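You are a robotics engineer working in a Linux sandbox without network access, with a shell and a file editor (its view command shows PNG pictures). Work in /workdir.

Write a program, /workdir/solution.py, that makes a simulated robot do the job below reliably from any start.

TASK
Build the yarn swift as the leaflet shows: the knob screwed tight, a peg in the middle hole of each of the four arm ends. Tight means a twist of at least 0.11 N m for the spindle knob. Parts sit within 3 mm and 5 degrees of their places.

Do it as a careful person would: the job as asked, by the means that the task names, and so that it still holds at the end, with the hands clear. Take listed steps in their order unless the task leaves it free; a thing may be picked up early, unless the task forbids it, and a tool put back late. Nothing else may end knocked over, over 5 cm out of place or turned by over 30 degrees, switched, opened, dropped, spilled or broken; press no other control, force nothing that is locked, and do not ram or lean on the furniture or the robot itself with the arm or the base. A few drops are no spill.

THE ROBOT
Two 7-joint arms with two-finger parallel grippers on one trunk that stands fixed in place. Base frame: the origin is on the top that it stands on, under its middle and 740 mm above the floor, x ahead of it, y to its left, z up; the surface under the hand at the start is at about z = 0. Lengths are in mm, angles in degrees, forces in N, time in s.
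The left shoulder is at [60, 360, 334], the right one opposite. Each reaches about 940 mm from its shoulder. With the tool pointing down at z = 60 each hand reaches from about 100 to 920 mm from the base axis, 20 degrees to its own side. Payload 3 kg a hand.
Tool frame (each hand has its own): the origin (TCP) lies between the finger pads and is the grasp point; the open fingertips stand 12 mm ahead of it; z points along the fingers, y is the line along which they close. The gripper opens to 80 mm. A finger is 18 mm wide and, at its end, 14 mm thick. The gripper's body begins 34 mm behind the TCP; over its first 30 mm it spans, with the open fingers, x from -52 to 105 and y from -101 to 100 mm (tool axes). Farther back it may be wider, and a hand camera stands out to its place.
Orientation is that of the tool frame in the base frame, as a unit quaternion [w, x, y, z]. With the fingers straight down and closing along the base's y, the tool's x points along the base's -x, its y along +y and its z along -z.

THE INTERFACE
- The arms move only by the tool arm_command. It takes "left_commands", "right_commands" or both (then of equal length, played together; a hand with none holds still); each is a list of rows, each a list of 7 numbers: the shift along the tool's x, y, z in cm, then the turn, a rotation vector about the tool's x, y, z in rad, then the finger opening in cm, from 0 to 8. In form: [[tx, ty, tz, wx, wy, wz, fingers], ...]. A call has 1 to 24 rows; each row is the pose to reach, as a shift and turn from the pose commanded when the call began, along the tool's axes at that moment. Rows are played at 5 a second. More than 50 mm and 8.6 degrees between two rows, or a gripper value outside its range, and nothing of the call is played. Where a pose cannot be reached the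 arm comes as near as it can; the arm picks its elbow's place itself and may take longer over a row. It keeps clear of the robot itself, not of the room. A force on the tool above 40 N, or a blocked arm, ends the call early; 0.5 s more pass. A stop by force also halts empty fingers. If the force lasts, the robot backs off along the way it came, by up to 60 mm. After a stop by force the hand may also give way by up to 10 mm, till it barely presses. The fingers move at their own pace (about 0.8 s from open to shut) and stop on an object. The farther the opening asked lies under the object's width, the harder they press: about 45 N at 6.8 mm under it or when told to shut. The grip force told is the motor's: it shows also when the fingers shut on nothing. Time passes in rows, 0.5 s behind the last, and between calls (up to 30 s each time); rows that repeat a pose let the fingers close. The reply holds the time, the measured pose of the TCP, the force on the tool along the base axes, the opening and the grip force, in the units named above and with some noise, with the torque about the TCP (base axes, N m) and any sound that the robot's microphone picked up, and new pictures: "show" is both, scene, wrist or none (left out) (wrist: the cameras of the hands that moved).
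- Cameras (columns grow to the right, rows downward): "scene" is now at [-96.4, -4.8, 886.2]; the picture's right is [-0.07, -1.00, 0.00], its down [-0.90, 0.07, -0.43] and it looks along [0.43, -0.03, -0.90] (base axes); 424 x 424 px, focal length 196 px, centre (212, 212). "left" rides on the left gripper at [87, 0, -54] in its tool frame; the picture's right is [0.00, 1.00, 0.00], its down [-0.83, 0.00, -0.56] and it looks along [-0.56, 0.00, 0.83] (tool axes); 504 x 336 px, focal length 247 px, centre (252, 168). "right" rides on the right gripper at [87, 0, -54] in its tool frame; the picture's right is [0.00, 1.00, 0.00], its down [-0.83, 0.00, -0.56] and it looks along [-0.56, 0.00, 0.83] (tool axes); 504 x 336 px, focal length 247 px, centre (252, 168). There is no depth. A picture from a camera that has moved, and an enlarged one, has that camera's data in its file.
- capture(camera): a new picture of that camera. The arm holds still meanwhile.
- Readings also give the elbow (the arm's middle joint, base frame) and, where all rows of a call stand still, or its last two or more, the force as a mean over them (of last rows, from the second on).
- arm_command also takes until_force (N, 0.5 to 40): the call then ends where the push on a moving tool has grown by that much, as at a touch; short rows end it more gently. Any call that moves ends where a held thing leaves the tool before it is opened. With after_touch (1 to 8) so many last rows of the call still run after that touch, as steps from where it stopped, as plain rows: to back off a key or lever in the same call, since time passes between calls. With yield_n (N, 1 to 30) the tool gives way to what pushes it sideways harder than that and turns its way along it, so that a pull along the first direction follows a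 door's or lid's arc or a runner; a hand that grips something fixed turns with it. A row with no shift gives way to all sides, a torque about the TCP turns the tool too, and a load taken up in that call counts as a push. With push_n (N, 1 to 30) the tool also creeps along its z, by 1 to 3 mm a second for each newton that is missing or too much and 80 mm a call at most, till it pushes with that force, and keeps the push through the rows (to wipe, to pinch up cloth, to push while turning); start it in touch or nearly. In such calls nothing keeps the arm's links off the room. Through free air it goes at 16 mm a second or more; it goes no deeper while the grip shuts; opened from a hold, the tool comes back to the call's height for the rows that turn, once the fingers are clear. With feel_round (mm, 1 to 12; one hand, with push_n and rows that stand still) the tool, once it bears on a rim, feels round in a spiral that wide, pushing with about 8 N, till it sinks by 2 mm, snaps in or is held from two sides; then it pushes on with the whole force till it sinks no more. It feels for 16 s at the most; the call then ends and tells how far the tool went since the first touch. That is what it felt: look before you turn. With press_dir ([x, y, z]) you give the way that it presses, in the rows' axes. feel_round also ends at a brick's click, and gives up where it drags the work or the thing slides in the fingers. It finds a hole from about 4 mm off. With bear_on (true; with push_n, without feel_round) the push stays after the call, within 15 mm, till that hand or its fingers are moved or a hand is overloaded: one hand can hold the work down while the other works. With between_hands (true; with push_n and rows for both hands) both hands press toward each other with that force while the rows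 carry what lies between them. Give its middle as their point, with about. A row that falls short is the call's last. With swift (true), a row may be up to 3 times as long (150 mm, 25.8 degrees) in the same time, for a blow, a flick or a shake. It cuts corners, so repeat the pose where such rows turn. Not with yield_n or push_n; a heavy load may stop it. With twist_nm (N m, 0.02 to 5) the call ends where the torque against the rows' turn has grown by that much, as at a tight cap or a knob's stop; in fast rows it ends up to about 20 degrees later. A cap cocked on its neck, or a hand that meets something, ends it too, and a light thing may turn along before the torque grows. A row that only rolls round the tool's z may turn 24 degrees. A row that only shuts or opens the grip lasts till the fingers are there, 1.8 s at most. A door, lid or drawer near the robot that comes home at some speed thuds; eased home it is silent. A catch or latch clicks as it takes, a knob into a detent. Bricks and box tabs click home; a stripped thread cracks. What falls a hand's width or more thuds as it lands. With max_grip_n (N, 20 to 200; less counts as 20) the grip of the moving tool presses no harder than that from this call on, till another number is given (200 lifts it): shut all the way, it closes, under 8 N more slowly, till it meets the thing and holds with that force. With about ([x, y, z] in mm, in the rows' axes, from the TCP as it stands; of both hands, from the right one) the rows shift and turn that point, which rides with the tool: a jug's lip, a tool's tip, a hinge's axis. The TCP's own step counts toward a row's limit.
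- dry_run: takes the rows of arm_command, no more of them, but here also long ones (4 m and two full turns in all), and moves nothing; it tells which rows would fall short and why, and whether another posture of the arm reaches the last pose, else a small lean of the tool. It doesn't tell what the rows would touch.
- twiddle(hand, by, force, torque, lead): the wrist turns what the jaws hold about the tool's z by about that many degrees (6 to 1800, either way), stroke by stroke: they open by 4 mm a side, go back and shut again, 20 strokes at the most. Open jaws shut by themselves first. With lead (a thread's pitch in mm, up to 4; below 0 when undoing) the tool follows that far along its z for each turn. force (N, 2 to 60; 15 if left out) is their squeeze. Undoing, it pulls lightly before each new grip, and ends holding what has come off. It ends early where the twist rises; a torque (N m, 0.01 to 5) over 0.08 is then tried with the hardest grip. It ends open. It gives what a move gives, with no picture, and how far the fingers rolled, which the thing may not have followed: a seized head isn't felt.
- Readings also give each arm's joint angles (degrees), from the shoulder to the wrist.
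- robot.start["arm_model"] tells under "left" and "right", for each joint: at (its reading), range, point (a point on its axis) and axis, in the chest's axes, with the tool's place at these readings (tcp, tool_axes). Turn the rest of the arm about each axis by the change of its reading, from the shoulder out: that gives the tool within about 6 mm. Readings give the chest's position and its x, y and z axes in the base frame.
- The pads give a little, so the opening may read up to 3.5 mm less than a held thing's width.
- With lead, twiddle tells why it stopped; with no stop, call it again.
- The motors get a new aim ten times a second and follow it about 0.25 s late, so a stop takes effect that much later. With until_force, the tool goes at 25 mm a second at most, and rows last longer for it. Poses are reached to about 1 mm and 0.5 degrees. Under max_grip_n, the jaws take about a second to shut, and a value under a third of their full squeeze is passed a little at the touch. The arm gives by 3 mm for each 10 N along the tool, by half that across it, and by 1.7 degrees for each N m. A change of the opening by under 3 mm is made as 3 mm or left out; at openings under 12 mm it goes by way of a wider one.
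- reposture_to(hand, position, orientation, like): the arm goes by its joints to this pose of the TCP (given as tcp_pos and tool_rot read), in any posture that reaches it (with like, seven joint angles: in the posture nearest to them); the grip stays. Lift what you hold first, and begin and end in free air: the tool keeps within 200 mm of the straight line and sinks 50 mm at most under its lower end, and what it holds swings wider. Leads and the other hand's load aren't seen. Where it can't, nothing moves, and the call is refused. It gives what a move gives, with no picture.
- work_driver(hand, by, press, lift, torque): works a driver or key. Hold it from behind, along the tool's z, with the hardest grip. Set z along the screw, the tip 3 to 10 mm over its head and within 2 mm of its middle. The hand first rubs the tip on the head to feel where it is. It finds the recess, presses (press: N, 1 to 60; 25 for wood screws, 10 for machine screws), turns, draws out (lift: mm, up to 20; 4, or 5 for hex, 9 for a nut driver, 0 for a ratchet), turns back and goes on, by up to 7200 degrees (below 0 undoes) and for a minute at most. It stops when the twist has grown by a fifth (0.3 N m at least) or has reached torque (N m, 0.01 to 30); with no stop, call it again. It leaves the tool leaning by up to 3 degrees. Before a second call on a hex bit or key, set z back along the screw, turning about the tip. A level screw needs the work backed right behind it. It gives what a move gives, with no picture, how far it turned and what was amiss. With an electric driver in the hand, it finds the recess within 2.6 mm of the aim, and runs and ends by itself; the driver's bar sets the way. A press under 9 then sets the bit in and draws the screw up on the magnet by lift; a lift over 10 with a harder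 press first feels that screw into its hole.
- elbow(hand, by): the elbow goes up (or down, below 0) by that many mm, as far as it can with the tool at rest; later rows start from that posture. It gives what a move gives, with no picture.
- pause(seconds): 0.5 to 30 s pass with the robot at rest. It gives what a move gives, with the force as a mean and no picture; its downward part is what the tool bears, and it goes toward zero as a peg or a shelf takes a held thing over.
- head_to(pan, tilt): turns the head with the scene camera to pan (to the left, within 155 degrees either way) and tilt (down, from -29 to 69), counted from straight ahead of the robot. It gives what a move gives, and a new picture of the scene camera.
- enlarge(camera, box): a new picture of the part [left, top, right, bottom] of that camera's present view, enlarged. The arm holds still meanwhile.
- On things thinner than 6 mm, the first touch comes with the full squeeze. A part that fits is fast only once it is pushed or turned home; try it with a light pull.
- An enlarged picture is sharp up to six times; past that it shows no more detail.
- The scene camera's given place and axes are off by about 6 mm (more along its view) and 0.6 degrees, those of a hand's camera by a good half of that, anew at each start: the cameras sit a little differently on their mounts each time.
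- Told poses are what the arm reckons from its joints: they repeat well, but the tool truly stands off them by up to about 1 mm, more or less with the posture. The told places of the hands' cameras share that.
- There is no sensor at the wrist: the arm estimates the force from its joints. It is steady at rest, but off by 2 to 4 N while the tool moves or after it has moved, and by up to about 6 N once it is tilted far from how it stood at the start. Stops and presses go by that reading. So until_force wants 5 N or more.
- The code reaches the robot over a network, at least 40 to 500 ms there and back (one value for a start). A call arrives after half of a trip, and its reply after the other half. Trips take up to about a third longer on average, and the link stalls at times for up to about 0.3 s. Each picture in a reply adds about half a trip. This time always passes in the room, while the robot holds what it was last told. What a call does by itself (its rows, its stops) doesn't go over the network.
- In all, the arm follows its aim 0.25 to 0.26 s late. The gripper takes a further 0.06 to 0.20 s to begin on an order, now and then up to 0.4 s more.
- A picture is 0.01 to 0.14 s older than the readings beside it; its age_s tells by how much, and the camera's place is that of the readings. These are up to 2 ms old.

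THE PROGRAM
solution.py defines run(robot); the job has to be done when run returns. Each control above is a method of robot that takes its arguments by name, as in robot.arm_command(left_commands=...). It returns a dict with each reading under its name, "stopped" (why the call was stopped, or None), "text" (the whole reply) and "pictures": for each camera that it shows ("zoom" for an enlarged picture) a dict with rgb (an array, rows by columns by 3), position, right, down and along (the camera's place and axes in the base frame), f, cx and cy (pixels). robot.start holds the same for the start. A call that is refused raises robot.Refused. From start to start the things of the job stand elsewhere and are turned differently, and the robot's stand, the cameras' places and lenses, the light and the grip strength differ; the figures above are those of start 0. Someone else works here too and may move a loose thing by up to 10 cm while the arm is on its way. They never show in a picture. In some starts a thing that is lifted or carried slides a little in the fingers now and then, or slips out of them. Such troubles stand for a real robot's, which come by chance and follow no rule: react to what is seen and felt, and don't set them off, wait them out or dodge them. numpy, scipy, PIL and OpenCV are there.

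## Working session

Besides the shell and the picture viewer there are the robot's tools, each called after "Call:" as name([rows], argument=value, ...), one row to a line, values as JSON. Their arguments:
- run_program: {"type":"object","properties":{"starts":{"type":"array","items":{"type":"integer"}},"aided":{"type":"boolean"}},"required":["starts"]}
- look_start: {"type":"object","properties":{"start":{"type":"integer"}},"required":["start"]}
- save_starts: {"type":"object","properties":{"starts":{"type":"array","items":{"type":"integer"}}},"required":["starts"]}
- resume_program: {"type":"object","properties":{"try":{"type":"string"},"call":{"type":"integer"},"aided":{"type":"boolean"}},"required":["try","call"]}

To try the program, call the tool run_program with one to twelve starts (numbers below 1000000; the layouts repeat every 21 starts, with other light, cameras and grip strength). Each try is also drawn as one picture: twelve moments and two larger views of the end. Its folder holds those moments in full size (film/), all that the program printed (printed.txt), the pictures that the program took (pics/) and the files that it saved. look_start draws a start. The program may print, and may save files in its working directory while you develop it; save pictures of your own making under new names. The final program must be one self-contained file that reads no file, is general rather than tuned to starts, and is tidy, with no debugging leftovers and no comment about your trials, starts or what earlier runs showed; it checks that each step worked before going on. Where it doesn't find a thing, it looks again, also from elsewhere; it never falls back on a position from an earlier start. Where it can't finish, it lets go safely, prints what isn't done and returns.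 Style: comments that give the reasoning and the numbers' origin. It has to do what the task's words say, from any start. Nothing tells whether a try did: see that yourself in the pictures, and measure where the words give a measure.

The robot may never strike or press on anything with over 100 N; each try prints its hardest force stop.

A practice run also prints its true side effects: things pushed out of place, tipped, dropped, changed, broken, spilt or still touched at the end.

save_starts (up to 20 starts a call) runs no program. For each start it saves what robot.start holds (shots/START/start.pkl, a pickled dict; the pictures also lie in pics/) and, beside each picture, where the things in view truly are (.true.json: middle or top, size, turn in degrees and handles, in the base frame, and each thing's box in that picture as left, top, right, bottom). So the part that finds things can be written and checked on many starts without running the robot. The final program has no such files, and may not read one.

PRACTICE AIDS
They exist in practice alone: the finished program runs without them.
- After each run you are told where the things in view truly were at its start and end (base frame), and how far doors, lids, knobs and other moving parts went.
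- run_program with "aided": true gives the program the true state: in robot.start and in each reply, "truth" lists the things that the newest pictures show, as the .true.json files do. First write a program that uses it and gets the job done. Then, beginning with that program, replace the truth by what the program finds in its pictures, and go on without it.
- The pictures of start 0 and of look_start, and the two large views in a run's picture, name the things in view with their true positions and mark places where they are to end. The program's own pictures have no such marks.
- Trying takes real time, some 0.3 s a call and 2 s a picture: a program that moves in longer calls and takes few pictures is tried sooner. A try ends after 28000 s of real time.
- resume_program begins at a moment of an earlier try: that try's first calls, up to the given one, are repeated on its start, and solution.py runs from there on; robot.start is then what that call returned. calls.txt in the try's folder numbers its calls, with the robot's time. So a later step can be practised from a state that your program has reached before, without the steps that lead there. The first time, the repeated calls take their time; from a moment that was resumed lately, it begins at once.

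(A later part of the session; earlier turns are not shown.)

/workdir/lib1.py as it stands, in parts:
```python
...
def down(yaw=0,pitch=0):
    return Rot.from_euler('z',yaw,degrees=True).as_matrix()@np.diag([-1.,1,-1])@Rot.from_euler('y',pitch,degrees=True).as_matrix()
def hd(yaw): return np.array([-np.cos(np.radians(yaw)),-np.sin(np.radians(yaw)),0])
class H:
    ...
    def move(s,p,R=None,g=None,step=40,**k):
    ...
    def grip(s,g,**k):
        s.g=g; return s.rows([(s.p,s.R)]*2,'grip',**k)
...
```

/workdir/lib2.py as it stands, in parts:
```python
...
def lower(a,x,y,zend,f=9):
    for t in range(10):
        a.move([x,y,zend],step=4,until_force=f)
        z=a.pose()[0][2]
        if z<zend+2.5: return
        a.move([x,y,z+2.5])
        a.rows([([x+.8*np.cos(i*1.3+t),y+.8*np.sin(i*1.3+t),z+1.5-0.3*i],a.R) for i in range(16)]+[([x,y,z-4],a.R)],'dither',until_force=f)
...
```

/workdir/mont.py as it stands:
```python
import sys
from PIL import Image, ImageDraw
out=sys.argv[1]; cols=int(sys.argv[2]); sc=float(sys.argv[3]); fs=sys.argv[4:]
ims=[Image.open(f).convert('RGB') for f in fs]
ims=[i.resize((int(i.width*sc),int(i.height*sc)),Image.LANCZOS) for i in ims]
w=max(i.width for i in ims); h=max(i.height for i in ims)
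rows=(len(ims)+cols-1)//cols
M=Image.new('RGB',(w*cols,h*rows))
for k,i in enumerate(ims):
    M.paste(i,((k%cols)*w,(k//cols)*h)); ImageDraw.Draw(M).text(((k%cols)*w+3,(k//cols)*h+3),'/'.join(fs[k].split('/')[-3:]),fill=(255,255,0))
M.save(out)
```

View /tmp/b.png

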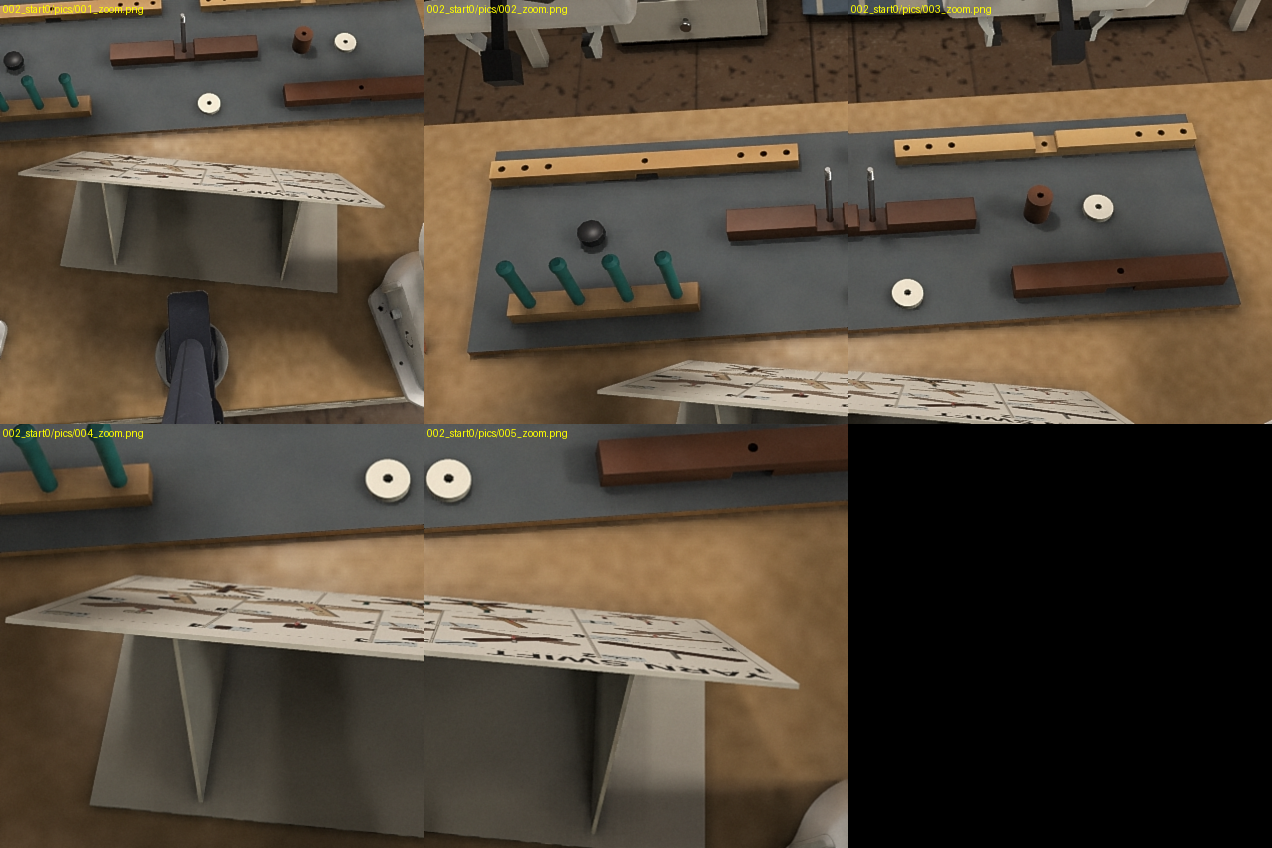

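View /tmp/c.png

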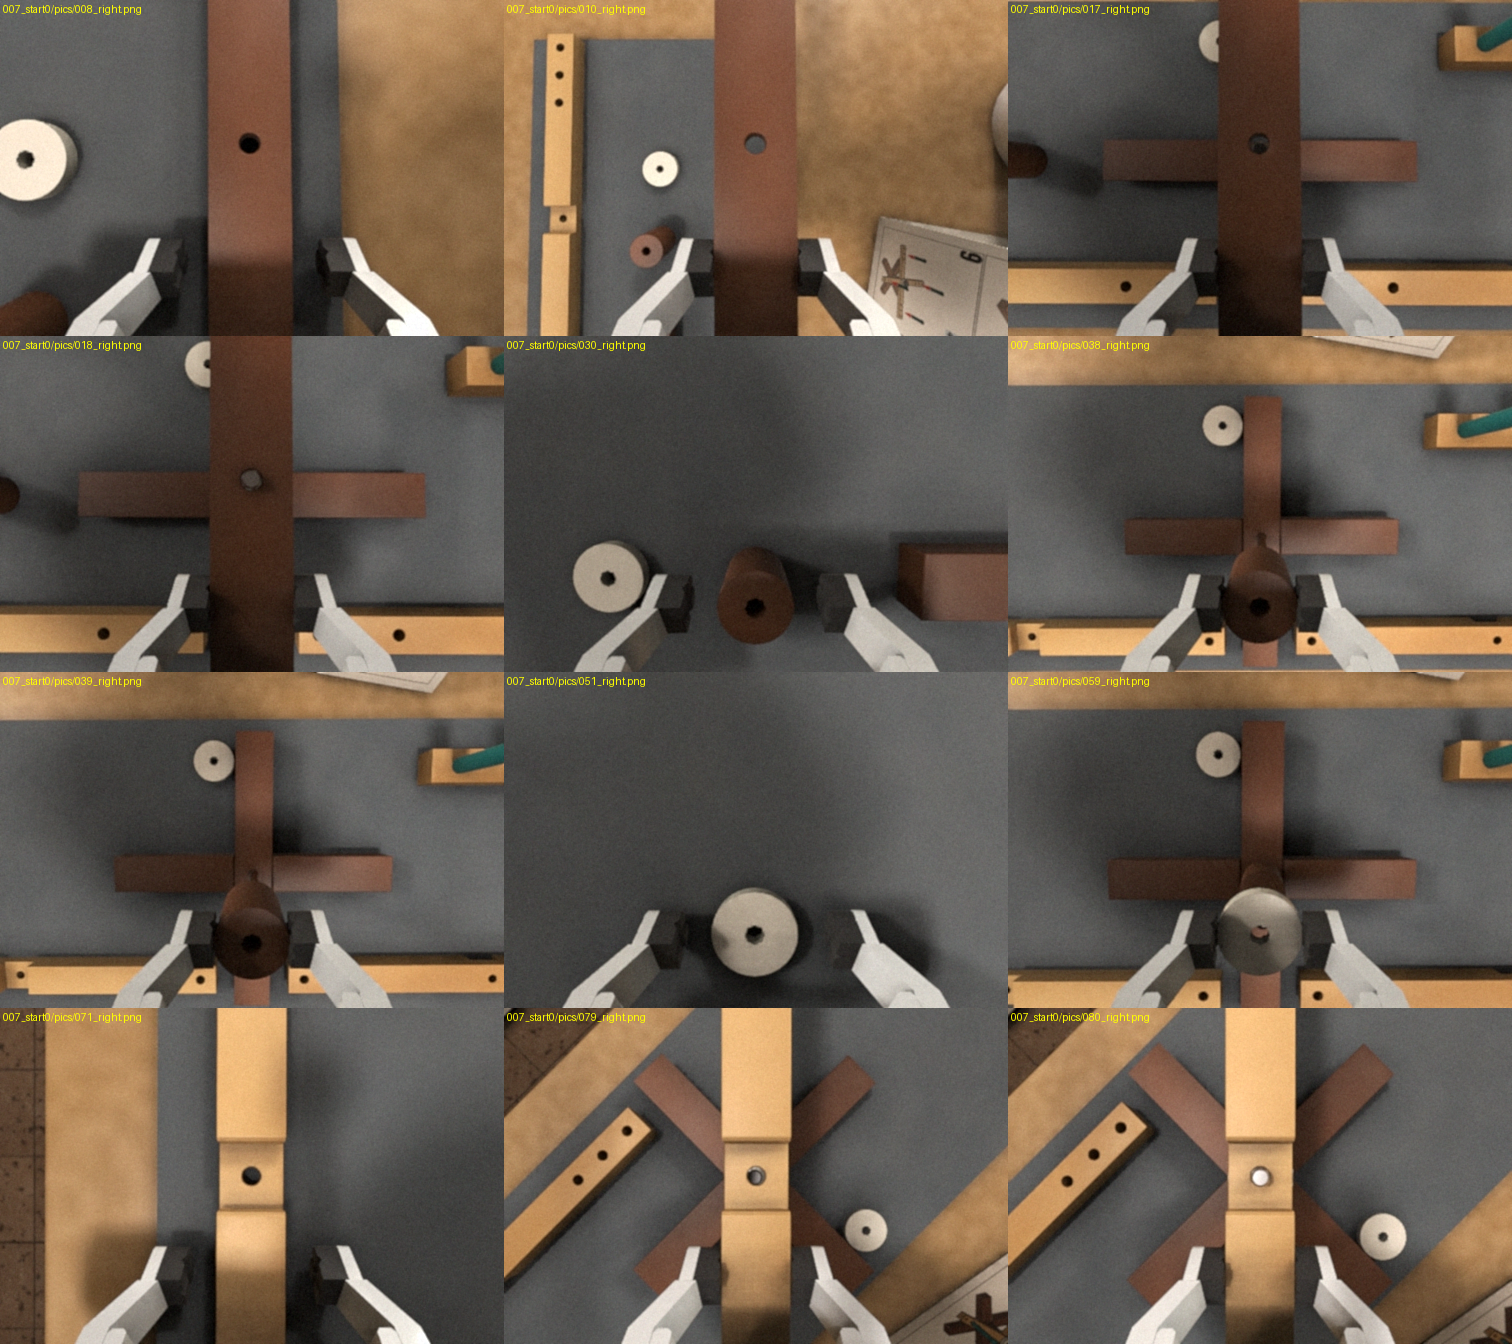

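```bash
cd /workdir; python3 mont.py /tmp/b.png 3 1 runs/005_start0/pics/{004,009,014,019,023,028,033,037,042,048,053,058}_zoom.png; ls runs/015_start0/pics | grep png | tr '\n' ' '; python3 - <<'E'
import json,glob
for s in range(10):
    try:
        t=json.load(open(f'/workdir/shots/{s}/pics/000_scene.true.json'))['things']
    except Exception as e: print(s,e); continue
    print(s,[(x['name'][:8],x['centre'],x['size'],x['yaw']) for x in t if 'shirt' in x['name'].lower() or 'leaf' in x['name']], set(x['name'] for x in t)-{'cross foot','swift spacer','swift arm','nylon washer','yarn peg','spindle knob','swift foot with spindle','grey project board','yarn swift leaflet'})
E
```

```text
175_scene.png 176_scene.png 197_scene.png 200_left.png 207_left.png 208_zoom.png 209_scene.png 211_left.png 228_left.png 230_left.png 233_scene.png 238_left.png 245_left.png 246_zoom.png 247_scene.png 249_left.png 267_left.png 269_left.png 272_scene.png 0 [('yarn swi', [208.0, -31.0, 133.0], [420.0, 193.0, 265.0], 80.0)] set()Traceback (most recent call last):
  File "<stdin>", line 6, in <module>
KeyError: 'size'
```

View /tmp/b.png

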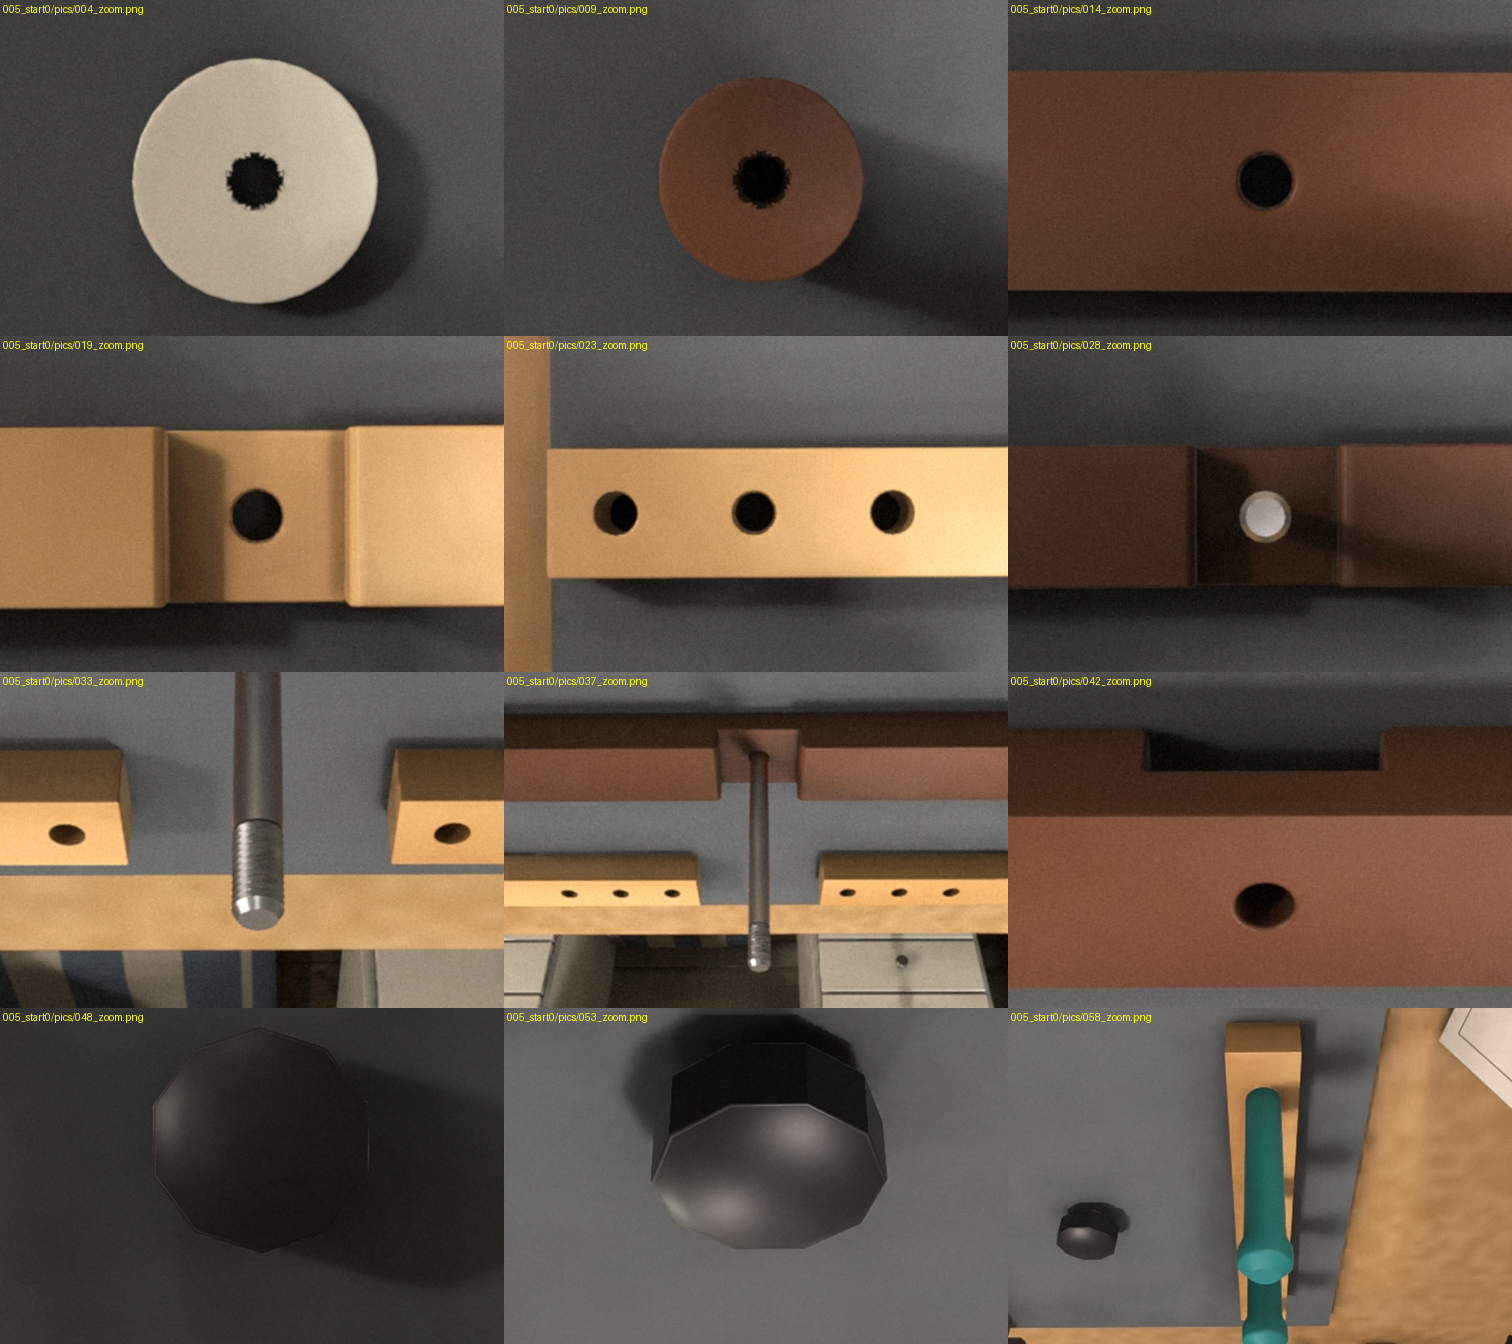

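```bash
cd /workdir; grep -il "dry\|short" runs/*/printed.txt; grep -ih -m6 "dry\|fall short\|would" runs/*/printed.txt | cut -c1-420 | head -12; python3 - <<'E'
import json,pickle
t=json.load(open('/workdir/shots/1/pics/000_scene.true.json'))['things']
print([x for x in t if 'shirt' in x['name'].lower()])
s=pickle.load(open('/workdir/shots/1/start.pkl','rb'))
print(s.keys()); print(s['arm_model']['right'])
for s in range(10):
    try: t=json.load(open(f'/workdir/shots/{s}/pics/000_scene.true.json'))['things']
    except Exception as e: continue
    print(s,[(x['name'][:12],x.get('centre'),x.get('yaw'),x.get('tilt')) for x in t if 'leaf' in x['name'] or 'knob' in x['name'] or 'washer' in x['name'] or ('arm' in x['name'] and x['tilt']<90) or 'board' in x['name']])
E
cat runs/005_start0/pics/004_zoom.json; ls runs/015_start0; tail -5 runs/015_start0/calls.txt | cut -c1-200
```

```text
[{'name': 'orange t-shirt', 'centre': [339.0, 519.0, 31.0], 'corners': [[234.0, 448.0, 2.0], [387.0, 426.0, 1.0], [415.0, 617.0, 18.0], [317.0, 608.0, 74.0]], 'top_z': 100.0, 'own_corners': [[327.0, 551.0, 9.0], [320.0, 525.0, 1.0], [252.0, 461.0, 1.0], [438.0, 546.0, 2.0]], 'lies_open': 0.22, 'neck': [355.0, 475.0, 2.0], 'box': [81, 230, 126, 265]}]
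dict_keys(['stopped', 'text', 'clock', 'left_tcp_pos', 'left_tool_rot', 'left_contact_force', 'left_torque', 'left_grip_width', 'left_finger_force', 'left_joint angles', 'left_elbow', 'right_tcp_pos', 'right_tool_rot', 'right_contact_force', 'right_torque', 'right_grip_width', 'right_finger_force', 'right_joint angles', 'right_elbow', 'chest position', 'chest axes', 'head pan, tilt', 'pictures', 'arm_model'])
{'at': [15.45, -2.75, 4.36, 118.44, 0.26, 64.39, 19.7], 'range': [[-164.0, 164.0], [-99.0, 99.0], [-164.0, 164.0], [6.0, 174.0], [-164.0, 164.0], [-33.0, 179.0], [-209.0, 119.0]], 'point': [[60.0, -360.0, 0.0], [60.0, -360.0, 0.0], [45.4, -364.0, 315.7], [122.9, -336.1, 319.6], [482.2, -207.0, 227.5], [482.2, -207.0, 227.5], [564.9, -177.4, 120.4]], 'axis': [[0.0, 0.0, 1.0], [-0.2664, 0.9639, 0.0], [-0.0463, -0.0128, 0.9988], [-0.3389, 0.9408, -0.0037], [0.8484, 0.3039, -0.4335], [-0.337, 0.9415, 0.0004], [-0.0014, -0.0001, -1.0]], 'slides': [False, False, False, False, False, False, False], 'tcp': [564.8, -177.4, 20.4], 'tool_axes': [[-1.0, 0.0001, 0.0014], [0.0001, 1.0, -0.0001], [-0.0014, -0.0001, -1.0]]}
0 [('swift arm', [620.0, -256.0, 20.0], 90.0, 0), ('nylon washer', [515.0, -310.0, 15.0], 90.0, 0), ('nylon washer', [407.0, -56.0, 15.0], -30.0, 0), ('spindle knob', [515.0, 280.0, 22.0], 90.0, 0), ('grey project', [515.0, -20.0, 16.0], 90.0, 0), ('yarn swift l', [208.0, -31.0, 133.0], 80.0, 0)]
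1 [('swift arm', [651.0, -310.0, 20.0], 75.0, 0), ('nylon washer', [515.0, -360.0, 15.0], 90.0, 0), ('nylon washer', [377.0, -107.0, 15.0], 89.0, 0), ('spindle knob', [353.0, 222.0, 12.0], -62.0, 16), ('grey project', [515.0, -70.0, 16.0], 90.0, 0)]
2 [('swift arm', [601.0, -375.0, 20.0], 83.0, 0), ('nylon washer', [515.0, -310.0, 15.0], 90.0, 0), ('nylon washer', [294.0, 239.0, 4.0], -50.0, 0), ('spindle knob', [474.0, 273.0, 22.0], 5.0, 0), ('grey project', [515.0, -20.0, 16.0], 90.0, 0)]
4 [('swift arm', [627.0, -354.0, 20.0], 76.0, 0), ('nylon washer', [515.0, -310.0, 15.0], 90.0, 0), ('nylon washer', [324.0, 155.0, 4.0], 0.0, 0), ('spindle knob', [515.0, 280.0, 22.0], 90.0, 0), ('grey project', [515.0, -20.0, 16.0], 90.0, 0)]
5 [('swift arm', [645.0, -274.0, 20.0], 80.0, 0), ('nylon washer', [515.0, -310.0, 15.0], 90.0, 0), ('nylon washer', [319.0, -105.0, 4.0], -86.0, 0), ('spindle knob', [515.0, 280.0, 22.0], 90.0, 0), ('grey project', [515.0, -20.0, 16.0], 90.0, 0)]
6 [('swift arm', [662.0, -204.0, 20.0], -81.0, 0), ('nylon washer', [515.0, -310.0, 15.0], 90.0, 0), ('nylon washer', [286.0, 413.0, 4.0], -173.0, 0), ('spindle knob', [515.0, 280.0, 22.0], 90.0, 0), ('grey project', [515.0, -20.0, 16.0], 90.0, 0)]
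7 [('swift arm', [573.0, -312.0, 20.0], 87.0, 0), ('nylon washer', [515.0, -310.0, 15.0], 90.0, 0), ('nylon washer', [374.0, 68.0, 15.0], -98.0, 0), ('spindle knob', [481.0, 288.0, 22.0], -122.0, 0), ('grey project', [515.0, -20.0, 16.0], 90.0, 0)]
8 [('swift arm', [592.0, -300.0, 20.0], 95.0, 0), ('nylon washer', [515.0, -260.0, 15.0], 90.0, 0), ('nylon washer', [362.0, 474.0, 13.0], -114.0, 28), ('spindle knob', [515.0, 330.0, 22.0], 90.0, 0), ('grey project', [515.0, 30.0, 16.0], 90.0, 0)]
9 [('swift arm', [620.0, -256.0, 20.0], 90.0, 0), ('nylon washer', [515.0, -310.0, 15.0], 90.0, 0), ('nylon washer', [437.0, 17.0, 15.0], -168.0, 0), ('spindle knob', [515.0, 280.0, 22.0], 90.0, 0), ('grey project', [515.0, -20.0, 16.0], 90.0, 0), ('yarn swift l', [195.0, -5.0, 133.0], 85.0, 0)]
{"position": [515.6, -309.5, 179.3], "right": [-0.0013, 1.0, 0.0025], "down": [1.0, 0.0013, -0.003], "along": [-0.003, 0.0025, -1.0], "f": 1078.0, "cx": 257.5, "cy": 170.6, "age_s": 0.043}calls.txt
film
film.png
pics
printed.txt
solution.py
232 453.7 s capture
233 455.3 s arm_command
234 456.5 s arm_command
235 459.3 s arm_command
236 459.3 s capture
```

```bash
cd /workdir; python3 mont.py /tmp/b.png 3 1 runs/015_start0/pics/{200_left,207_left,208_zoom,211_left,228_left,230_left}.png
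```

```text
(no output)
```

View /tmp/b.png

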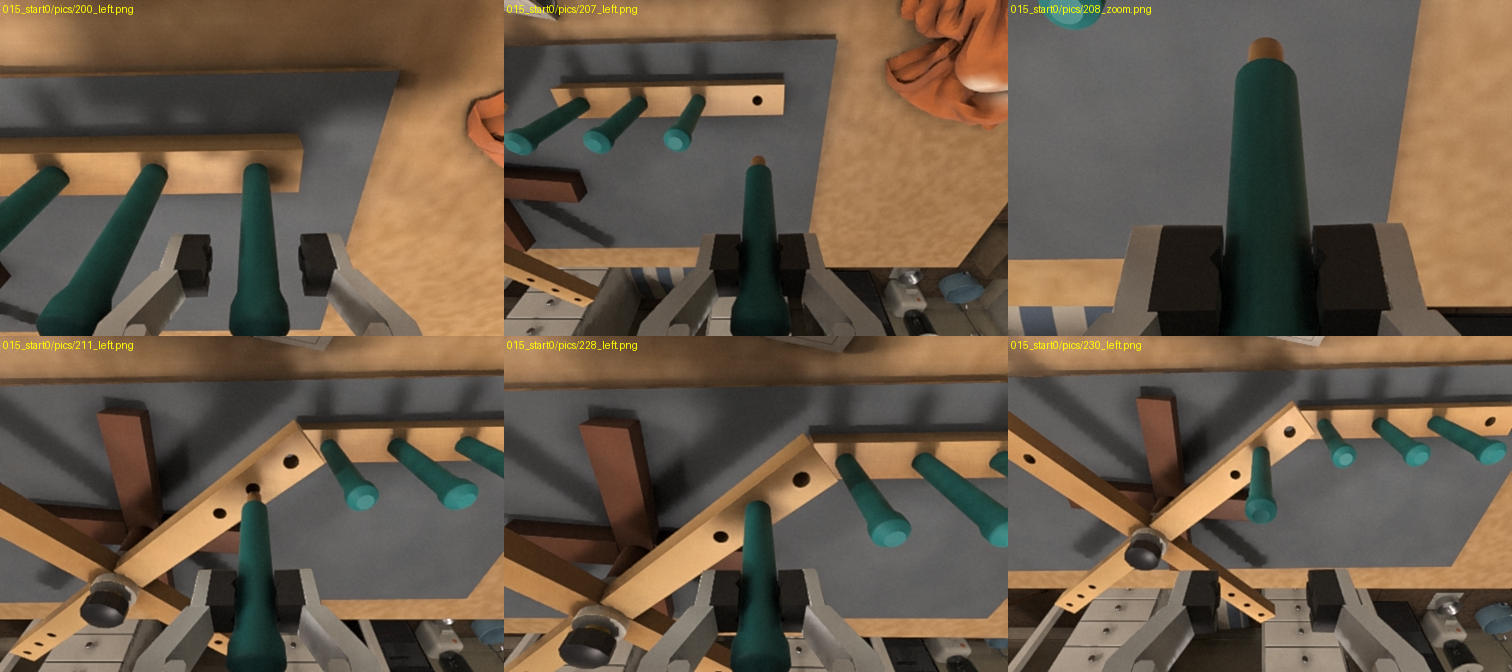

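```bash
cd /workdir; cat > t_slip.py <<'E'
H.log=lambda s,lab='':None
def run(robot):
    hs={'left':H(robot,'left'),'right':H(robot,'right')}
    T0=robot.start['truth']
    def near(st,name,c):
        L=[t for t in st.get('truth',[]) if t['name']==name]
        return min(L,key=lambda t:np.linalg.norm(np.array(t['centre'])-c)) if L else None
    def brief(t): return t and (t['centre'],t['yaw'],t['tilt'])
    by=lambda n:[t for t in T0 if t['name']==n]
    r=robot.dry_run(right_commands=[[0,0,5,0,0,0,8],[-60,0,5,0,0,0,8]]); print({k:v for k,v in r.items() if k!='truth'})
    r=robot.dry_run(right_commands=[[0,0,5,0,0,0,8]]); print({k:v for k,v in r.items() if k!='truth'})
    jobs=[('right',by('cross foot')[0],90,20,33,11,54),('right',by('swift spacer')[0],90,20,0,20,50),
          ('right',min(by('nylon washer'),key=lambda t:abs(t['centre'][0]-515)),90,20,0,11.5,54),
          ('right',min(by('swift arm'),key=lambda t:t['tilt']),None,20,30,9,46),
          ('left',max(by('swift arm'),key=lambda t:t['tilt']),-90,20,30,9,46),
          ('left',by('spindle knob')[0],180,0,0,7,50)]+[('left',t,0,0,0,26,36) for t in by('yarn peg')[:2]]
    for h,t,yaw,pitch,off,dz,w in jobs:
        a=hs[h]; n=t['name']; c=np.array(t['centre'])
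        if n=='spindle knob' and (t['tilt']>2 or c[0]<490): continue
        if yaw is None: yaw=t['yaw']%180
        if yaw==180: a.move([500,250,220],down(-90)); yaw=-170
        R=down(yaw,pitch); p=c-off*hd(yaw)+[0,0,dz]
        a.move([p[0],p[1],220],R,g=w)
        u=near(a.st,n,c)
        if np.linalg.norm(u['centre']-c)>2:
            print('MOVED at hover',n,brief(t),brief(u),a.st['clock']); c=np.array(u['centre']); 
            if 'arm' in n or 'foot' in n: R=down(yaw+(u['yaw']-t['yaw']+90)%180-90,pitch); yaw=yaw+(u['yaw']-t['yaw']+90)%180-90
            p=c-off*hd(yaw)+[0,0,dz]; a.move([p[0],p[1],220],R)
        for z in (100,60,30,0):
            a.move(p+[0,0,z],step=20,until_force=10)
            u=near(a.st,n,c)
            if np.linalg.norm(u['centre']-c)>2: print('MOVED at',z,n,brief(t),brief(u),a.st['clock']); break
            if a.st['stopped']: print('STOP',n,z,a.st['stopped']); break
        else:
            a.grip(0); rel=lambda st:(np.array(near(st,n,c+a.p-p)['centre'])-st[h+'_tcp_pos'])
            r0=rel(a.st); u0=near(a.st,n,c)
            top=np.array([p[0],p[1],230.]); s=1 if h=='right' else -1
            for lab,q in [('up1',p+[0,0,20]),('up2',p+[0,0,70]),('up3',top),('go',top+[20,s*100,0]),('go2',top+[20,s*200,0]),('back',top),('down',p+[0,0,10])]:
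                a.move(q); u=near(a.st,n,c+a.p-p); d=rel(a.st)-r0
                if a.st['stopped'] or np.linalg.norm(d)>1.9 or abs(u['tilt']-u0['tilt'])>1.5:
                    print('EVENT',n,lab,a.st['clock'],np.round(d,1),brief(u),a.st[h+'_tcp_pos'],a.st[h+'_grip_width'],a.st['stopped'],[x for x in a.st['text'].split('\n') if 'sound' in x])
                    r0=rel(a.st); u0=u
                    if a.st['stopped'] or np.linalg.norm(d)>30:
                        robot.pause(seconds=2); rr=robot.capture(camera='scene'); print('   rest',brief(near(rr,n,c))); break
            else: a.move(p+[0,0,1],until_force=8)
            a.grip(w)
        a.move([a.p[0],a.p[1],230])
        if yaw==-170: a.move([500,250,230],down(-90))
        if n=='swift arm' and h=='right': a.move([520,-350,300],down(0))
E
cat lib1.py t_slip.py > solution.py
```

```text
(no output)
```

Call:
run_program(starts=[1,2,3,4,5,6,7,8], aided=true)

```text
start 1: the program crashed; ended at 64 s after 35 calls; force stops 0; side effects: none; picture: runs/016_start1/film.png
truly, at the start (base frame, mm): cross foot middle [410.0, -365.0, 22.0], turned 90.0 degrees; swift spacer middle [515.0, -280.0, 31.0], turned 90.0 degrees; swift arm middle [651.0, -310.0, 20.0], turned 75.0 degrees; nylon washer middle [515.0, -360.0, 15.0], turned 90.0 degrees; swift arm middle [620.0, 166.0, 20.0], turned 90.0 degrees; nylon washer middle [377.0, -107.0, 15.0], turned 89.0 degrees; yarn peg middle [415.0, 120.0, 66.0], turned 90.0 degrees; yarn peg middle [415.0, 178.0, 66.0], turned 90.0 degrees; yarn peg middle [415.0, 236.0, 66.0], turned 90.0 degrees; yarn peg middle [415.0, 294.0, 66.0], turned 90.0 degrees; spindle knob middle [353.0, 222.0, 12.0], turned -62.0 degrees; swift foot with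 spindle middle [515.0, -70.0, 67.0], turned 90.0 degrees; grey project board middle [515.0, -70.0, 16.0], turned 90.0 degrees; orange t-shirt middle [339.0, 519.0, 31.0], its own corners (two of the hem, then the upper outer ends) [[327.0, 551.0, 9.0], [320.0, 525.0, 1.0], [252.0, 461.0, 1.0], [438.0, 546.0, 2.0]], the middle of its top edge [355.0, 475.0, 2.0], 22% lying open
truly, at the end (base frame, mm): 
{'stopped': None, 'text': 'right hand would fall short: row 2 (row 2: the arm is stretched; short by 341.0 mm and 0.0 degrees; no clear posture reaches the last pose from here)', 'right hand would fall short': 'row 2 (row 2: the arm is stretched; short by 341.0 mm and 0.0 degrees; no clear posture reaches the last pose from here)', 'pictures': {}}
{'stopped': None, 'text': 'every row is in reach', 'every row is in reach': '', 'pictures': {}}
Traceback (most recent call last):
  File "solution.py", line 70, in run
    if np.linalg.norm(u['centre']-c)>2:
                      ~^^^^^^^^^^
TypeError: 'NoneType' object is not subscriptable

start 2: the program ran to its end; ended at 148 s after 93 calls; force stops 0; side effects: none; picture: runs/016_start2/film.png
truly, at the start (base frame, mm): cross foot middle [410.0, -315.0, 22.0], turned 90.0 degrees; swift spacer middle [515.0, -230.0, 31.0], turned 90.0 degrees; swift arm middle [601.0, -375.0, 20.0], turned 83.0 degrees; nylon washer middle [515.0, -310.0, 15.0], turned 90.0 degrees; swift arm middle [620.0, 216.0, 20.0], turned 90.0 degrees; nylon washer middle [294.0, 239.0, 4.0], turned -50.0 degrees; yarn peg middle [415.0, 170.0, 66.0], turned 90.0 degrees; yarn peg middle [415.0, 228.0, 66.0], turned 90.0 degrees; yarn peg middle [415.0, 286.0, 66.0], turned 90.0 degrees; yarn peg middle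 [415.0, 344.0, 66.0], turned 90.0 degrees; spindle knob middle [474.0, 273.0, 22.0], turned 5.0 degrees; swift foot with spindle middle [515.0, -20.0, 67.0], turned 90.0 degrees; grey project board middle [515.0, -20.0, 16.0], turned 90.0 degrees
truly, at the end (base frame, mm): cross foot middle [465.0, -280.0, 22.0], turned 90.0 degrees; swift spacer middle [515.0, -230.0, 31.0], turned 90.0 degrees; swift arm middle [601.0, -375.0, 20.0], turned 83.0 degrees; nylon washer middle [515.0, -310.0, 15.0], turned 90.0 degrees; swift arm middle [620.0, 216.0, 20.0], turned 90.0 degrees; nylon washer middle [294.0, 239.0, 4.0], turned -50.0 degrees; yarn peg middle [416.0, 170.0, 66.0], turned 90.0 degrees; yarn peg middle [415.0, 227.0, 66.0], turned 90.0 degrees; yarn peg middle [415.0, 286.0, 66.0], turned 90.0 degrees; yarn peg middle [415.0, 344.0, 66.0], turned 90.0 degrees; spindle knob middle [474.0, 273.0, 22.0], turned 5.0 degrees; grey project board middle [515.0, -20.0, 16.0], turned 90.0 degrees; swift foot with spindle middle [515.0, -20.0, 67.0], turned 90.0 degrees; yarn swift leaflet middle [195.0, -39.0, 133.0], turned 94.0 degrees; orange t-shirt middle [338.0, 569.0, 31.0], its own corners (two of the hem, then the upper outer ends) [[327.0, 601.0, 9.0], [320.0, 575.0, 1.0], [252.0, 511.0, 1.0], [438.0, 597.0, 2.0]], the middle of its top edge [355.0, 526.0, 2.0], 22% lying open
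{'stopped': None, 'text': 'right hand would fall short: row 2 (row 2: the arm is stretched; short by 287.0 mm and 0.0 degrees; no clear posture reaches the last pose from here)', 'right hand would fall short': 'row 2 (row 2: the arm is stretched; short by 287.0 mm and 0.0 degrees; no clear posture reaches the last pose from here)', 'pictures': {}}
{'stopped': None, 'text': 'every row is in reach', 'every row is in reach': '', 'pictures': {}}
MOVED at 60 cross foot ([410.0, -315.0, 22.0], 90.0, 180) ([451.0, -289.0, 22.0], 90.0, 180) 9.3
STOP nylon washer 0 stopped in row 1 (right hand): the force on the tool changed by as much as was asked; the commanded pose now lies on the row's line, as far along as the tool got

start 3: the program crashed; ended at 0 s after 2 calls; force stops 0; side effects: none; picture: runs/016_start3/film.png
truly, at the start (base frame, mm): 
truly, at the end (base frame, mm): 
{'stopped': None, 'text': 'right hand would fall short: row 2 (row 2: the arm is stretched; short by 349.0 mm and 0.0 degrees; no clear posture reaches the last pose from here)', 'right hand would fall short': 'row 2 (row 2: the arm is stretched; short by 349.0 mm and 0.0 degrees; no clear posture reaches the last pose from here)', 'pictures': {}}
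{'stopped': None, 'text': 'every row is in reach', 'every row is in reach': '', 'pictures': {}}
Traceback (most recent call last):
  File "solution.py", line 57, in run
    jobs=[('right',by('cross foot')[0],90,20,33,11,54),('right',by('swift spacer')[0],90,20,0,20,50),
                   ~~~~~~~~~~~~~~~~^^^
IndexError: list index out of range

start 4: the program crashed; ended at 31 s after 19 calls; force stops 0; side effects: none; picture: runs/016_start4/film.png
truly, at the start (base frame, mm): cross foot middle [410.0, -315.0, 22.0], turned 90.0 degrees; swift spacer middle [515.0, -230.0, 31.0], turned 90.0 degrees; swift arm middle [627.0, -354.0, 20.0], turned 76.0 degrees; nylon washer middle [515.0, -310.0, 15.0], turned 90.0 degrees; swift arm middle [620.0, 216.0, 20.0], turned 90.0 degrees; nylon washer middle [324.0, 155.0, 4.0], turned 0.0 degrees; yarn peg middle [415.0, 170.0, 66.0], turned 90.0 degrees; yarn peg middle [415.0, 228.0, 66.0], turned 90.0 degrees; yarn peg middle [415.0, 286.0, 66.0], turned 90.0 degrees; yarn peg middle [415.0, 344.0, 66.0], turned 90.0 degrees; spindle knob middle [515.0, 280.0, 22.0], turned 90.0 degrees; swift foot with spindle middle [515.0, -20.0, 67.0], turned 90.0 degrees; grey project board middle [515.0, -20.0, 16.0], turned 90.0 degrees
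truly, at the end (base frame, mm): 
{'stopped': None, 'text': 'right hand would fall short: row 2 (row 2: the arm is stretched; short by 393.0 mm and 0.0 degrees; no clear posture reaches the last pose from here)', 'right hand would fall short': 'row 2 (row 2: the arm is stretched; short by 393.0 mm and 0.0 degrees; no clear posture reaches the last pose from here)', 'pictures': {}}
{'stopped': None, 'text': 'every row is in reach', 'every row is in reach': '', 'pictures': {}}
Traceback (most recent call last):
  File "solution.py", line 70, in run
    if np.linalg.norm(u['centre']-c)>2:
                      ~^^^^^^^^^^
TypeError: 'NoneType' object is not subscriptable

start 5: the program crashed; ended at 235 s after 123 calls; force stops 0; side effects: swift peg1 is still touched; picture: runs/016_start5/film.png
truly, at the start (base frame, mm): cross foot middle [410.0, -315.0, 22.0], turned 90.0 degrees; swift spacer middle [515.0, -230.0, 31.0], turned 90.0 degrees; swift arm middle [645.0, -274.0, 20.0], turned 80.0 degrees; nylon washer middle [515.0, -310.0, 15.0], turned 90.0 degrees; swift arm middle [620.0, 216.0, 20.0], turned 90.0 degrees; nylon washer middle [319.0, -105.0, 4.0], turned -86.0 degrees; yarn peg middle [415.0, 170.0, 66.0], turned 90.0 degrees; yarn peg middle [415.0, 228.0, 66.0], turned 90.0 degrees; yarn peg middle [415.0, 286.0, 66.0], turned 90.0 degrees; yarn peg middle [415.0, 344.0, 66.0], turned 90.0 degrees; spindle knob middle [515.0, 280.0, 22.0], turned 90.0 degrees; swift foot with spindle middle [515.0, -20.0, 67.0], turned 90.0 degrees; grey project board middle [515.0, -20.0, 16.0], turned 90.0 degrees
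truly, at the end (base frame, mm): 
{'stopped': None, 'text': 'right hand would fall short: row 2 (row 2: the arm is stretched; short by 351.0 mm and 0.0 degrees; no clear posture reaches the last pose from here)', 'right hand would fall short': 'row 2 (row 2: the arm is stretched; short by 351.0 mm and 0.0 degrees; no clear posture reaches the last pose from here)', 'pictures': {}}
{'stopped': None, 'text': 'every row is in reach', 'every row is in reach': '', 'pictures': {}}
EVENT cross foot down 29.0 [ 0.3  0.6 -2. ] ([411.0, -314.0, 30.0], 90.0, 178) [410.4, -281.5, 43.0] 33.7 None []
Traceback (most recent call last):
  File "solution.py", line 81, in run
    r0=rel(a.st); u0=near(a.st,n,c)
  File "solution.py", line 80, in <lambda>
    a.grip(0); rel=lambda st:(np.array(near(st,n,c+a.p-p)['centre'])-st[h+'_tcp_pos'])
                                       ~~~~~~~~~~~~~~~~~~^^^^^^^^^^
TypeError: 'NoneType' object is not subscriptable

start 6: the program ran to its end; ended at 227 s after 125 calls; force stops 0; side effects: none; picture: runs/016_start6/film.png
truly, at the start (base frame, mm): cross foot middle [410.0, -315.0, 22.0], turned 90.0 degrees; swift spacer middle [515.0, -230.0, 31.0], turned 90.0 degrees; swift arm middle [662.0, -204.0, 20.0], turned -81.0 degrees; nylon washer middle [515.0, -310.0, 15.0], turned 90.0 degrees; swift arm middle [620.0, 216.0, 20.0], turned 90.0 degrees; nylon washer middle [286.0, 413.0, 4.0], turned -173.0 degrees; yarn peg middle [415.0, 170.0, 66.0], turned 90.0 degrees; yarn peg middle [415.0, 228.0, 66.0], turned 90.0 degrees; yarn peg middle [415.0, 286.0, 66.0], turned 90.0 degrees; yarn peg middle [415.0, 344.0, 66.0], turned 90.0 degrees; spindle knob middle [515.0, 280.0, 22.0], turned 90.0 degrees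; swift foot with spindle middle [515.0, -20.0, 67.0], turned 90.0 degrees; grey project board middle [515.0, -20.0, 16.0], turned 90.0 degrees; orange t-shirt middle [339.0, 569.0, 31.0], its own corners (two of the hem, then the upper outer ends) [[327.0, 601.0, 9.0], [320.0, 575.0, 1.0], [252.0, 511.0, 1.0], [438.0, 596.0, 2.0]], the middle of its top edge [355.0, 525.0, 2.0], 22% lying open
truly, at the end (base frame, mm): cross foot middle [410.0, -239.0, 22.0], turned 87.0 degrees; swift spacer middle [515.0, -230.0, 31.0], turned 90.0 degrees; swift arm middle [673.0, -203.0, 19.0], turned -81.0 degrees; nylon washer middle [516.0, -312.0, 15.0], turned 87.0 degrees; swift arm middle [620.0, 216.0, 20.0], turned 90.0 degrees; nylon washer middle [286.0, 413.0, 4.0], turned -173.0 degrees; yarn peg middle [415.0, 170.0, 66.0], turned 90.0 degrees; yarn peg middle [415.0, 228.0, 66.0], turned 90.0 degrees; yarn peg middle [415.0, 286.0, 66.0], turned 90.0 degrees; yarn peg middle [415.0, 344.0, 66.0], turned 90.0 degrees; spindle knob middle [515.0, 280.0, 22.0], turned 90.0 degrees; grey project board middle [515.0, -20.0, 16.0], turned 90.0 degrees; swift foot with spindle middle [515.0, -20.0, 67.0], turned 90.0 degrees; yarn swift leaflet middle [192.0, -1.0, 133.0], turned 94.0 degrees; orange t-shirt middle [339.0, 569.0, 31.0], its own corners (two of the hem, then the upper outer ends) [[327.0, 601.0, 9.0], [320.0, 575.0, 1.0], [252.0, 511.0, 1.0], [438.0, 596.0, 2.0]], the middle of its top edge [355.0, 525.0, 2.0], 22% lying open
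{'stopped': None, 'text': 'right hand would fall short: row 2 (row 2: the arm is stretched; short by 364.0 mm and 0.0 degrees; no clear posture reaches the last pose from here)', 'right hand would fall short': 'row 2 (row 2: the arm is stretched; short by 364.0 mm and 0.0 degrees; no clear posture reaches the last pose from here)', 'pictures': {}}
{'stopped': None, 'text': 'every row is in reach', 'every row is in reach': '', 'pictures': {}}
EVENT cross foot back 24.4 [  -3.    47.7 -196.9] ([410.0, -239.0, 22.0], 87.0, 180) [413.1, -253.2, 229.6] 0.0 stopped in row 6 (right hand): the held thing left the tool; the commanded pose is now the measured one []
   rest ([410.0, -239.0, 22.0], 87.0, 180)
EVENT swift spacer up1 44.6 [  0.7   0.1 -19.3] ([515.0, -230.0, 31.0], 90.0, 0) [517.9, -200.0, 71.0] 0.0 None []
EVENT swift spacer up2 45.9 [  0.    0.5 -50.2] ([515.0, -230.0, 31.0], 90.0, 0) [517.9, -200.5, 121.2] 0.0 None []
   rest ([515.0, -230.0, 31.0], 90.0, 0)
EVENT nylon washer up1 66.9 [ -0.2  -0.9 -20.1] ([516.0, -312.0, 15.0], 87.0, 0) [518.4, -280.1, 46.5] 0.0 None []
EVENT nylon washer up2 68.2 [  0.   -0.1 -49.9] ([516.0, -312.0, 15.0], 87.0, 0) [518.4, -280.0, 96.4] 0.0 None []
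   rest ([516.0, -312.0, 15.0], 87.0, 0)

start 7: the program crashed; ended at 16 s after 9 calls; force stops 0; side effects: swift foot is still touched; picture: runs/016_start7/film.png
truly, at the start (base frame, mm): cross foot middle [410.0, -315.0, 22.0], turned 90.0 degrees; swift spacer middle [515.0, -230.0, 31.0], turned 90.0 degrees; swift arm middle [573.0, -312.0, 20.0], turned 87.0 degrees; nylon washer middle [515.0, -310.0, 15.0], turned 90.0 degrees; swift arm middle [620.0, 216.0, 20.0], turned 90.0 degrees; nylon washer middle [374.0, 68.0, 15.0], turned -98.0 degrees; yarn peg middle [415.0, 170.0, 66.0], turned 90.0 degrees; yarn peg middle [415.0, 228.0, 66.0], turned 90.0 degrees; yarn peg middle [415.0, 286.0, 66.0], turned 90.0 degrees; yarn peg middle [415.0, 344.0, 66.0], turned 90.0 degrees; spindle knob middle [481.0, 288.0, 22.0], turned -122.0 degrees; swift foot with spindle middle [515.0, -20.0, 67.0], turned 90.0 degrees; orange t-shirt middle [339.0, 569.0, 31.0], its own corners (two of the hem, then the upper outer ends) [[327.0, 601.0, 9.0], [320.0, 575.0, 1.0], [252.0, 511.0, 1.0], [438.0, 596.0, 2.0]], the middle of its top edge [355.0, 525.0, 2.0], 22% lying open; grey project board middle [515.0, -20.0, 16.0], turned 90.0 degrees
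truly, at the end (base frame, mm): 
{'stopped': None, 'text': 'right hand would fall short: row 2 (row 2: the arm is stretched; short by 443.0 mm and 0.0 degrees; no clear posture reaches the last pose from here)', 'right hand would fall short': 'row 2 (row 2: the arm is stretched; short by 443.0 mm and 0.0 degrees; no clear posture reaches the last pose from here)', 'pictures': {}}
{'stopped': None, 'text': 'every row is in reach', 'every row is in reach': '', 'pictures': {}}
Traceback (most recent call last):
  File "solution.py", line 84, in run
    a.move(q); u=near(a.st,n,c+a.p-p); d=rel(a.st)-r0
                                         ~~~^^^^^^
  File "solution.py", line 80, in <lambda>
    a.grip(0); rel=lambda st:(np.array(near(st,n,c+a.p-p)['centre'])-st[h+'_tcp_pos'])
                                       ~~~~~~~~~~~~~~~~~~^^^^^^^^^^
TypeError: 'NoneType' object is not subscriptable

start 8: the program crashed; ended at 68 s after 40 calls; force stops 0; side effects: none; picture: runs/016_start8/film.png
truly, at the start (base frame, mm): cross foot middle [410.0, -265.0, 22.0], turned 90.0 degrees; swift spacer middle [515.0, -180.0, 31.0], turned 90.0 degrees; swift arm middle [592.0, -300.0, 20.0], turned 95.0 degrees; nylon washer middle [515.0, -260.0, 15.0], turned 90.0 degrees; swift arm middle [620.0, 266.0, 20.0], turned 90.0 degrees; nylon washer middle [362.0, 474.0, 13.0], turned -114.0 degrees; yarn peg middle [415.0, 220.0, 66.0], turned 90.0 degrees; yarn peg middle [415.0, 278.0, 66.0], turned 90.0 degrees; yarn peg middle [415.0, 336.0, 66.0], turned 90.0 degrees; yarn peg middle [415.0, 394.0, 66.0], turned 90.0 degrees; spindle knob middle [515.0, 330.0, 22.0], turned 90.0 degrees; orange t-shirt middle [338.0, 619.0, 31.0], its own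 corners (two of the hem, then the upper outer ends) [[327.0, 651.0, 9.0], [320.0, 625.0, 1.0], [252.0, 561.0, 1.0], [438.0, 647.0, 2.0]], the middle of its top edge [355.0, 576.0, 2.0], 22% lying open; swift foot with spindle middle [515.0, 30.0, 67.0], turned 90.0 degrees; grey project board middle [515.0, 30.0, 16.0], turned 90.0 degrees
truly, at the end (base frame, mm): cross foot middle [410.0, -261.0, 22.0], turned 94.0 degrees; swift spacer middle [515.0, -181.0, 31.0], turned 84.0 degrees; swift arm middle [592.0, -300.0, 20.0], turned 95.0 degrees; swift arm middle [620.0, 266.0, 20.0], turned 90.0 degrees; nylon washer middle [362.0, 474.0, 13.0], turned -114.0 degrees; yarn peg middle [415.0, 221.0, 66.0], turned 90.0 degrees; yarn peg middle [415.0, 278.0, 66.0], turned 90.0 degrees; yarn peg middle [415.0, 336.0, 66.0], turned 90.0 degrees; yarn peg middle [415.0, 394.0, 66.0], turned 90.0 degrees; spindle knob middle [515.0, 330.0, 22.0], turned 90.0 degrees; grey project board middle [515.0, 30.0, 16.0], turned 90.0 degrees; swift foot with spindle middle [515.0, 30.0, 67.0], turned 90.0 degrees; yarn swift leaflet middle [177.0, 8.0, 133.0], turned 94.0 degrees; orange t-shirt middle [338.0, 619.0, 31.0], its own corners (two of the hem, then the upper outer ends) [[327.0, 651.0, 9.0], [320.0, 625.0, 1.0], [252.0, 561.0, 1.0], [438.0, 647.0, 2.0]], the middle of its top edge [355.0, 576.0, 2.0], 22% lying open
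{'stopped': None, 'text': 'right hand would fall short: row 2 (row 2: the arm is stretched; short by 430.0 mm and 0.0 degrees; no clear posture reaches the last pose from here)', 'right hand would fall short': 'row 2 (row 2: the arm is stretched; short by 430.0 mm and 0.0 degrees; no clear posture reaches the last pose from here)', 'pictures': {}}
{'stopped': None, 'text': 'every row is in reach', 'every row is in reach': '', 'pictures': {}}
EVENT cross foot up3 17.7 [   0.     4.  -197.8] ([410.0, -261.0, 22.0], 94.0, 180) [409.4, -232.2, 230.3] 0.0 stopped in row 4 (right hand): the held thing left the tool; the commanded pose is now the measured one []
   rest ([410.0, -261.0, 22.0], 94.0, 180)
MOVED at hover nylon washer ([515.0, -260.0, 15.0], 90.0, 0) ([362.0, 474.0, 13.0], -114.0, 28) 51.3
EVENT nylon washer up1 66.8 [  0.7   0.7 -18.6] ([362.0, 474.0, 13.0], -114.0, 28) [428.9, 142.1, 44.3] 0.0 None []
Traceback (most recent call last):
  File "solution.py", line 84, in run
    a.move(q); u=near(a.st,n,c+a.p-p); d=rel(a.st)-r0
                                         ~~~^^^^^^
  File "solution.py", line 80, in <lambda>
    a.grip(0); rel=lambda st:(np.array(near(st,n,c+a.p-p)['centre'])-st[h+'_tcp_pos'])
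                                       ~~~~~~~~~~~~~~~~~~^^^^^^^^^^
TypeError: 'NoneType' object is not subscriptable
```

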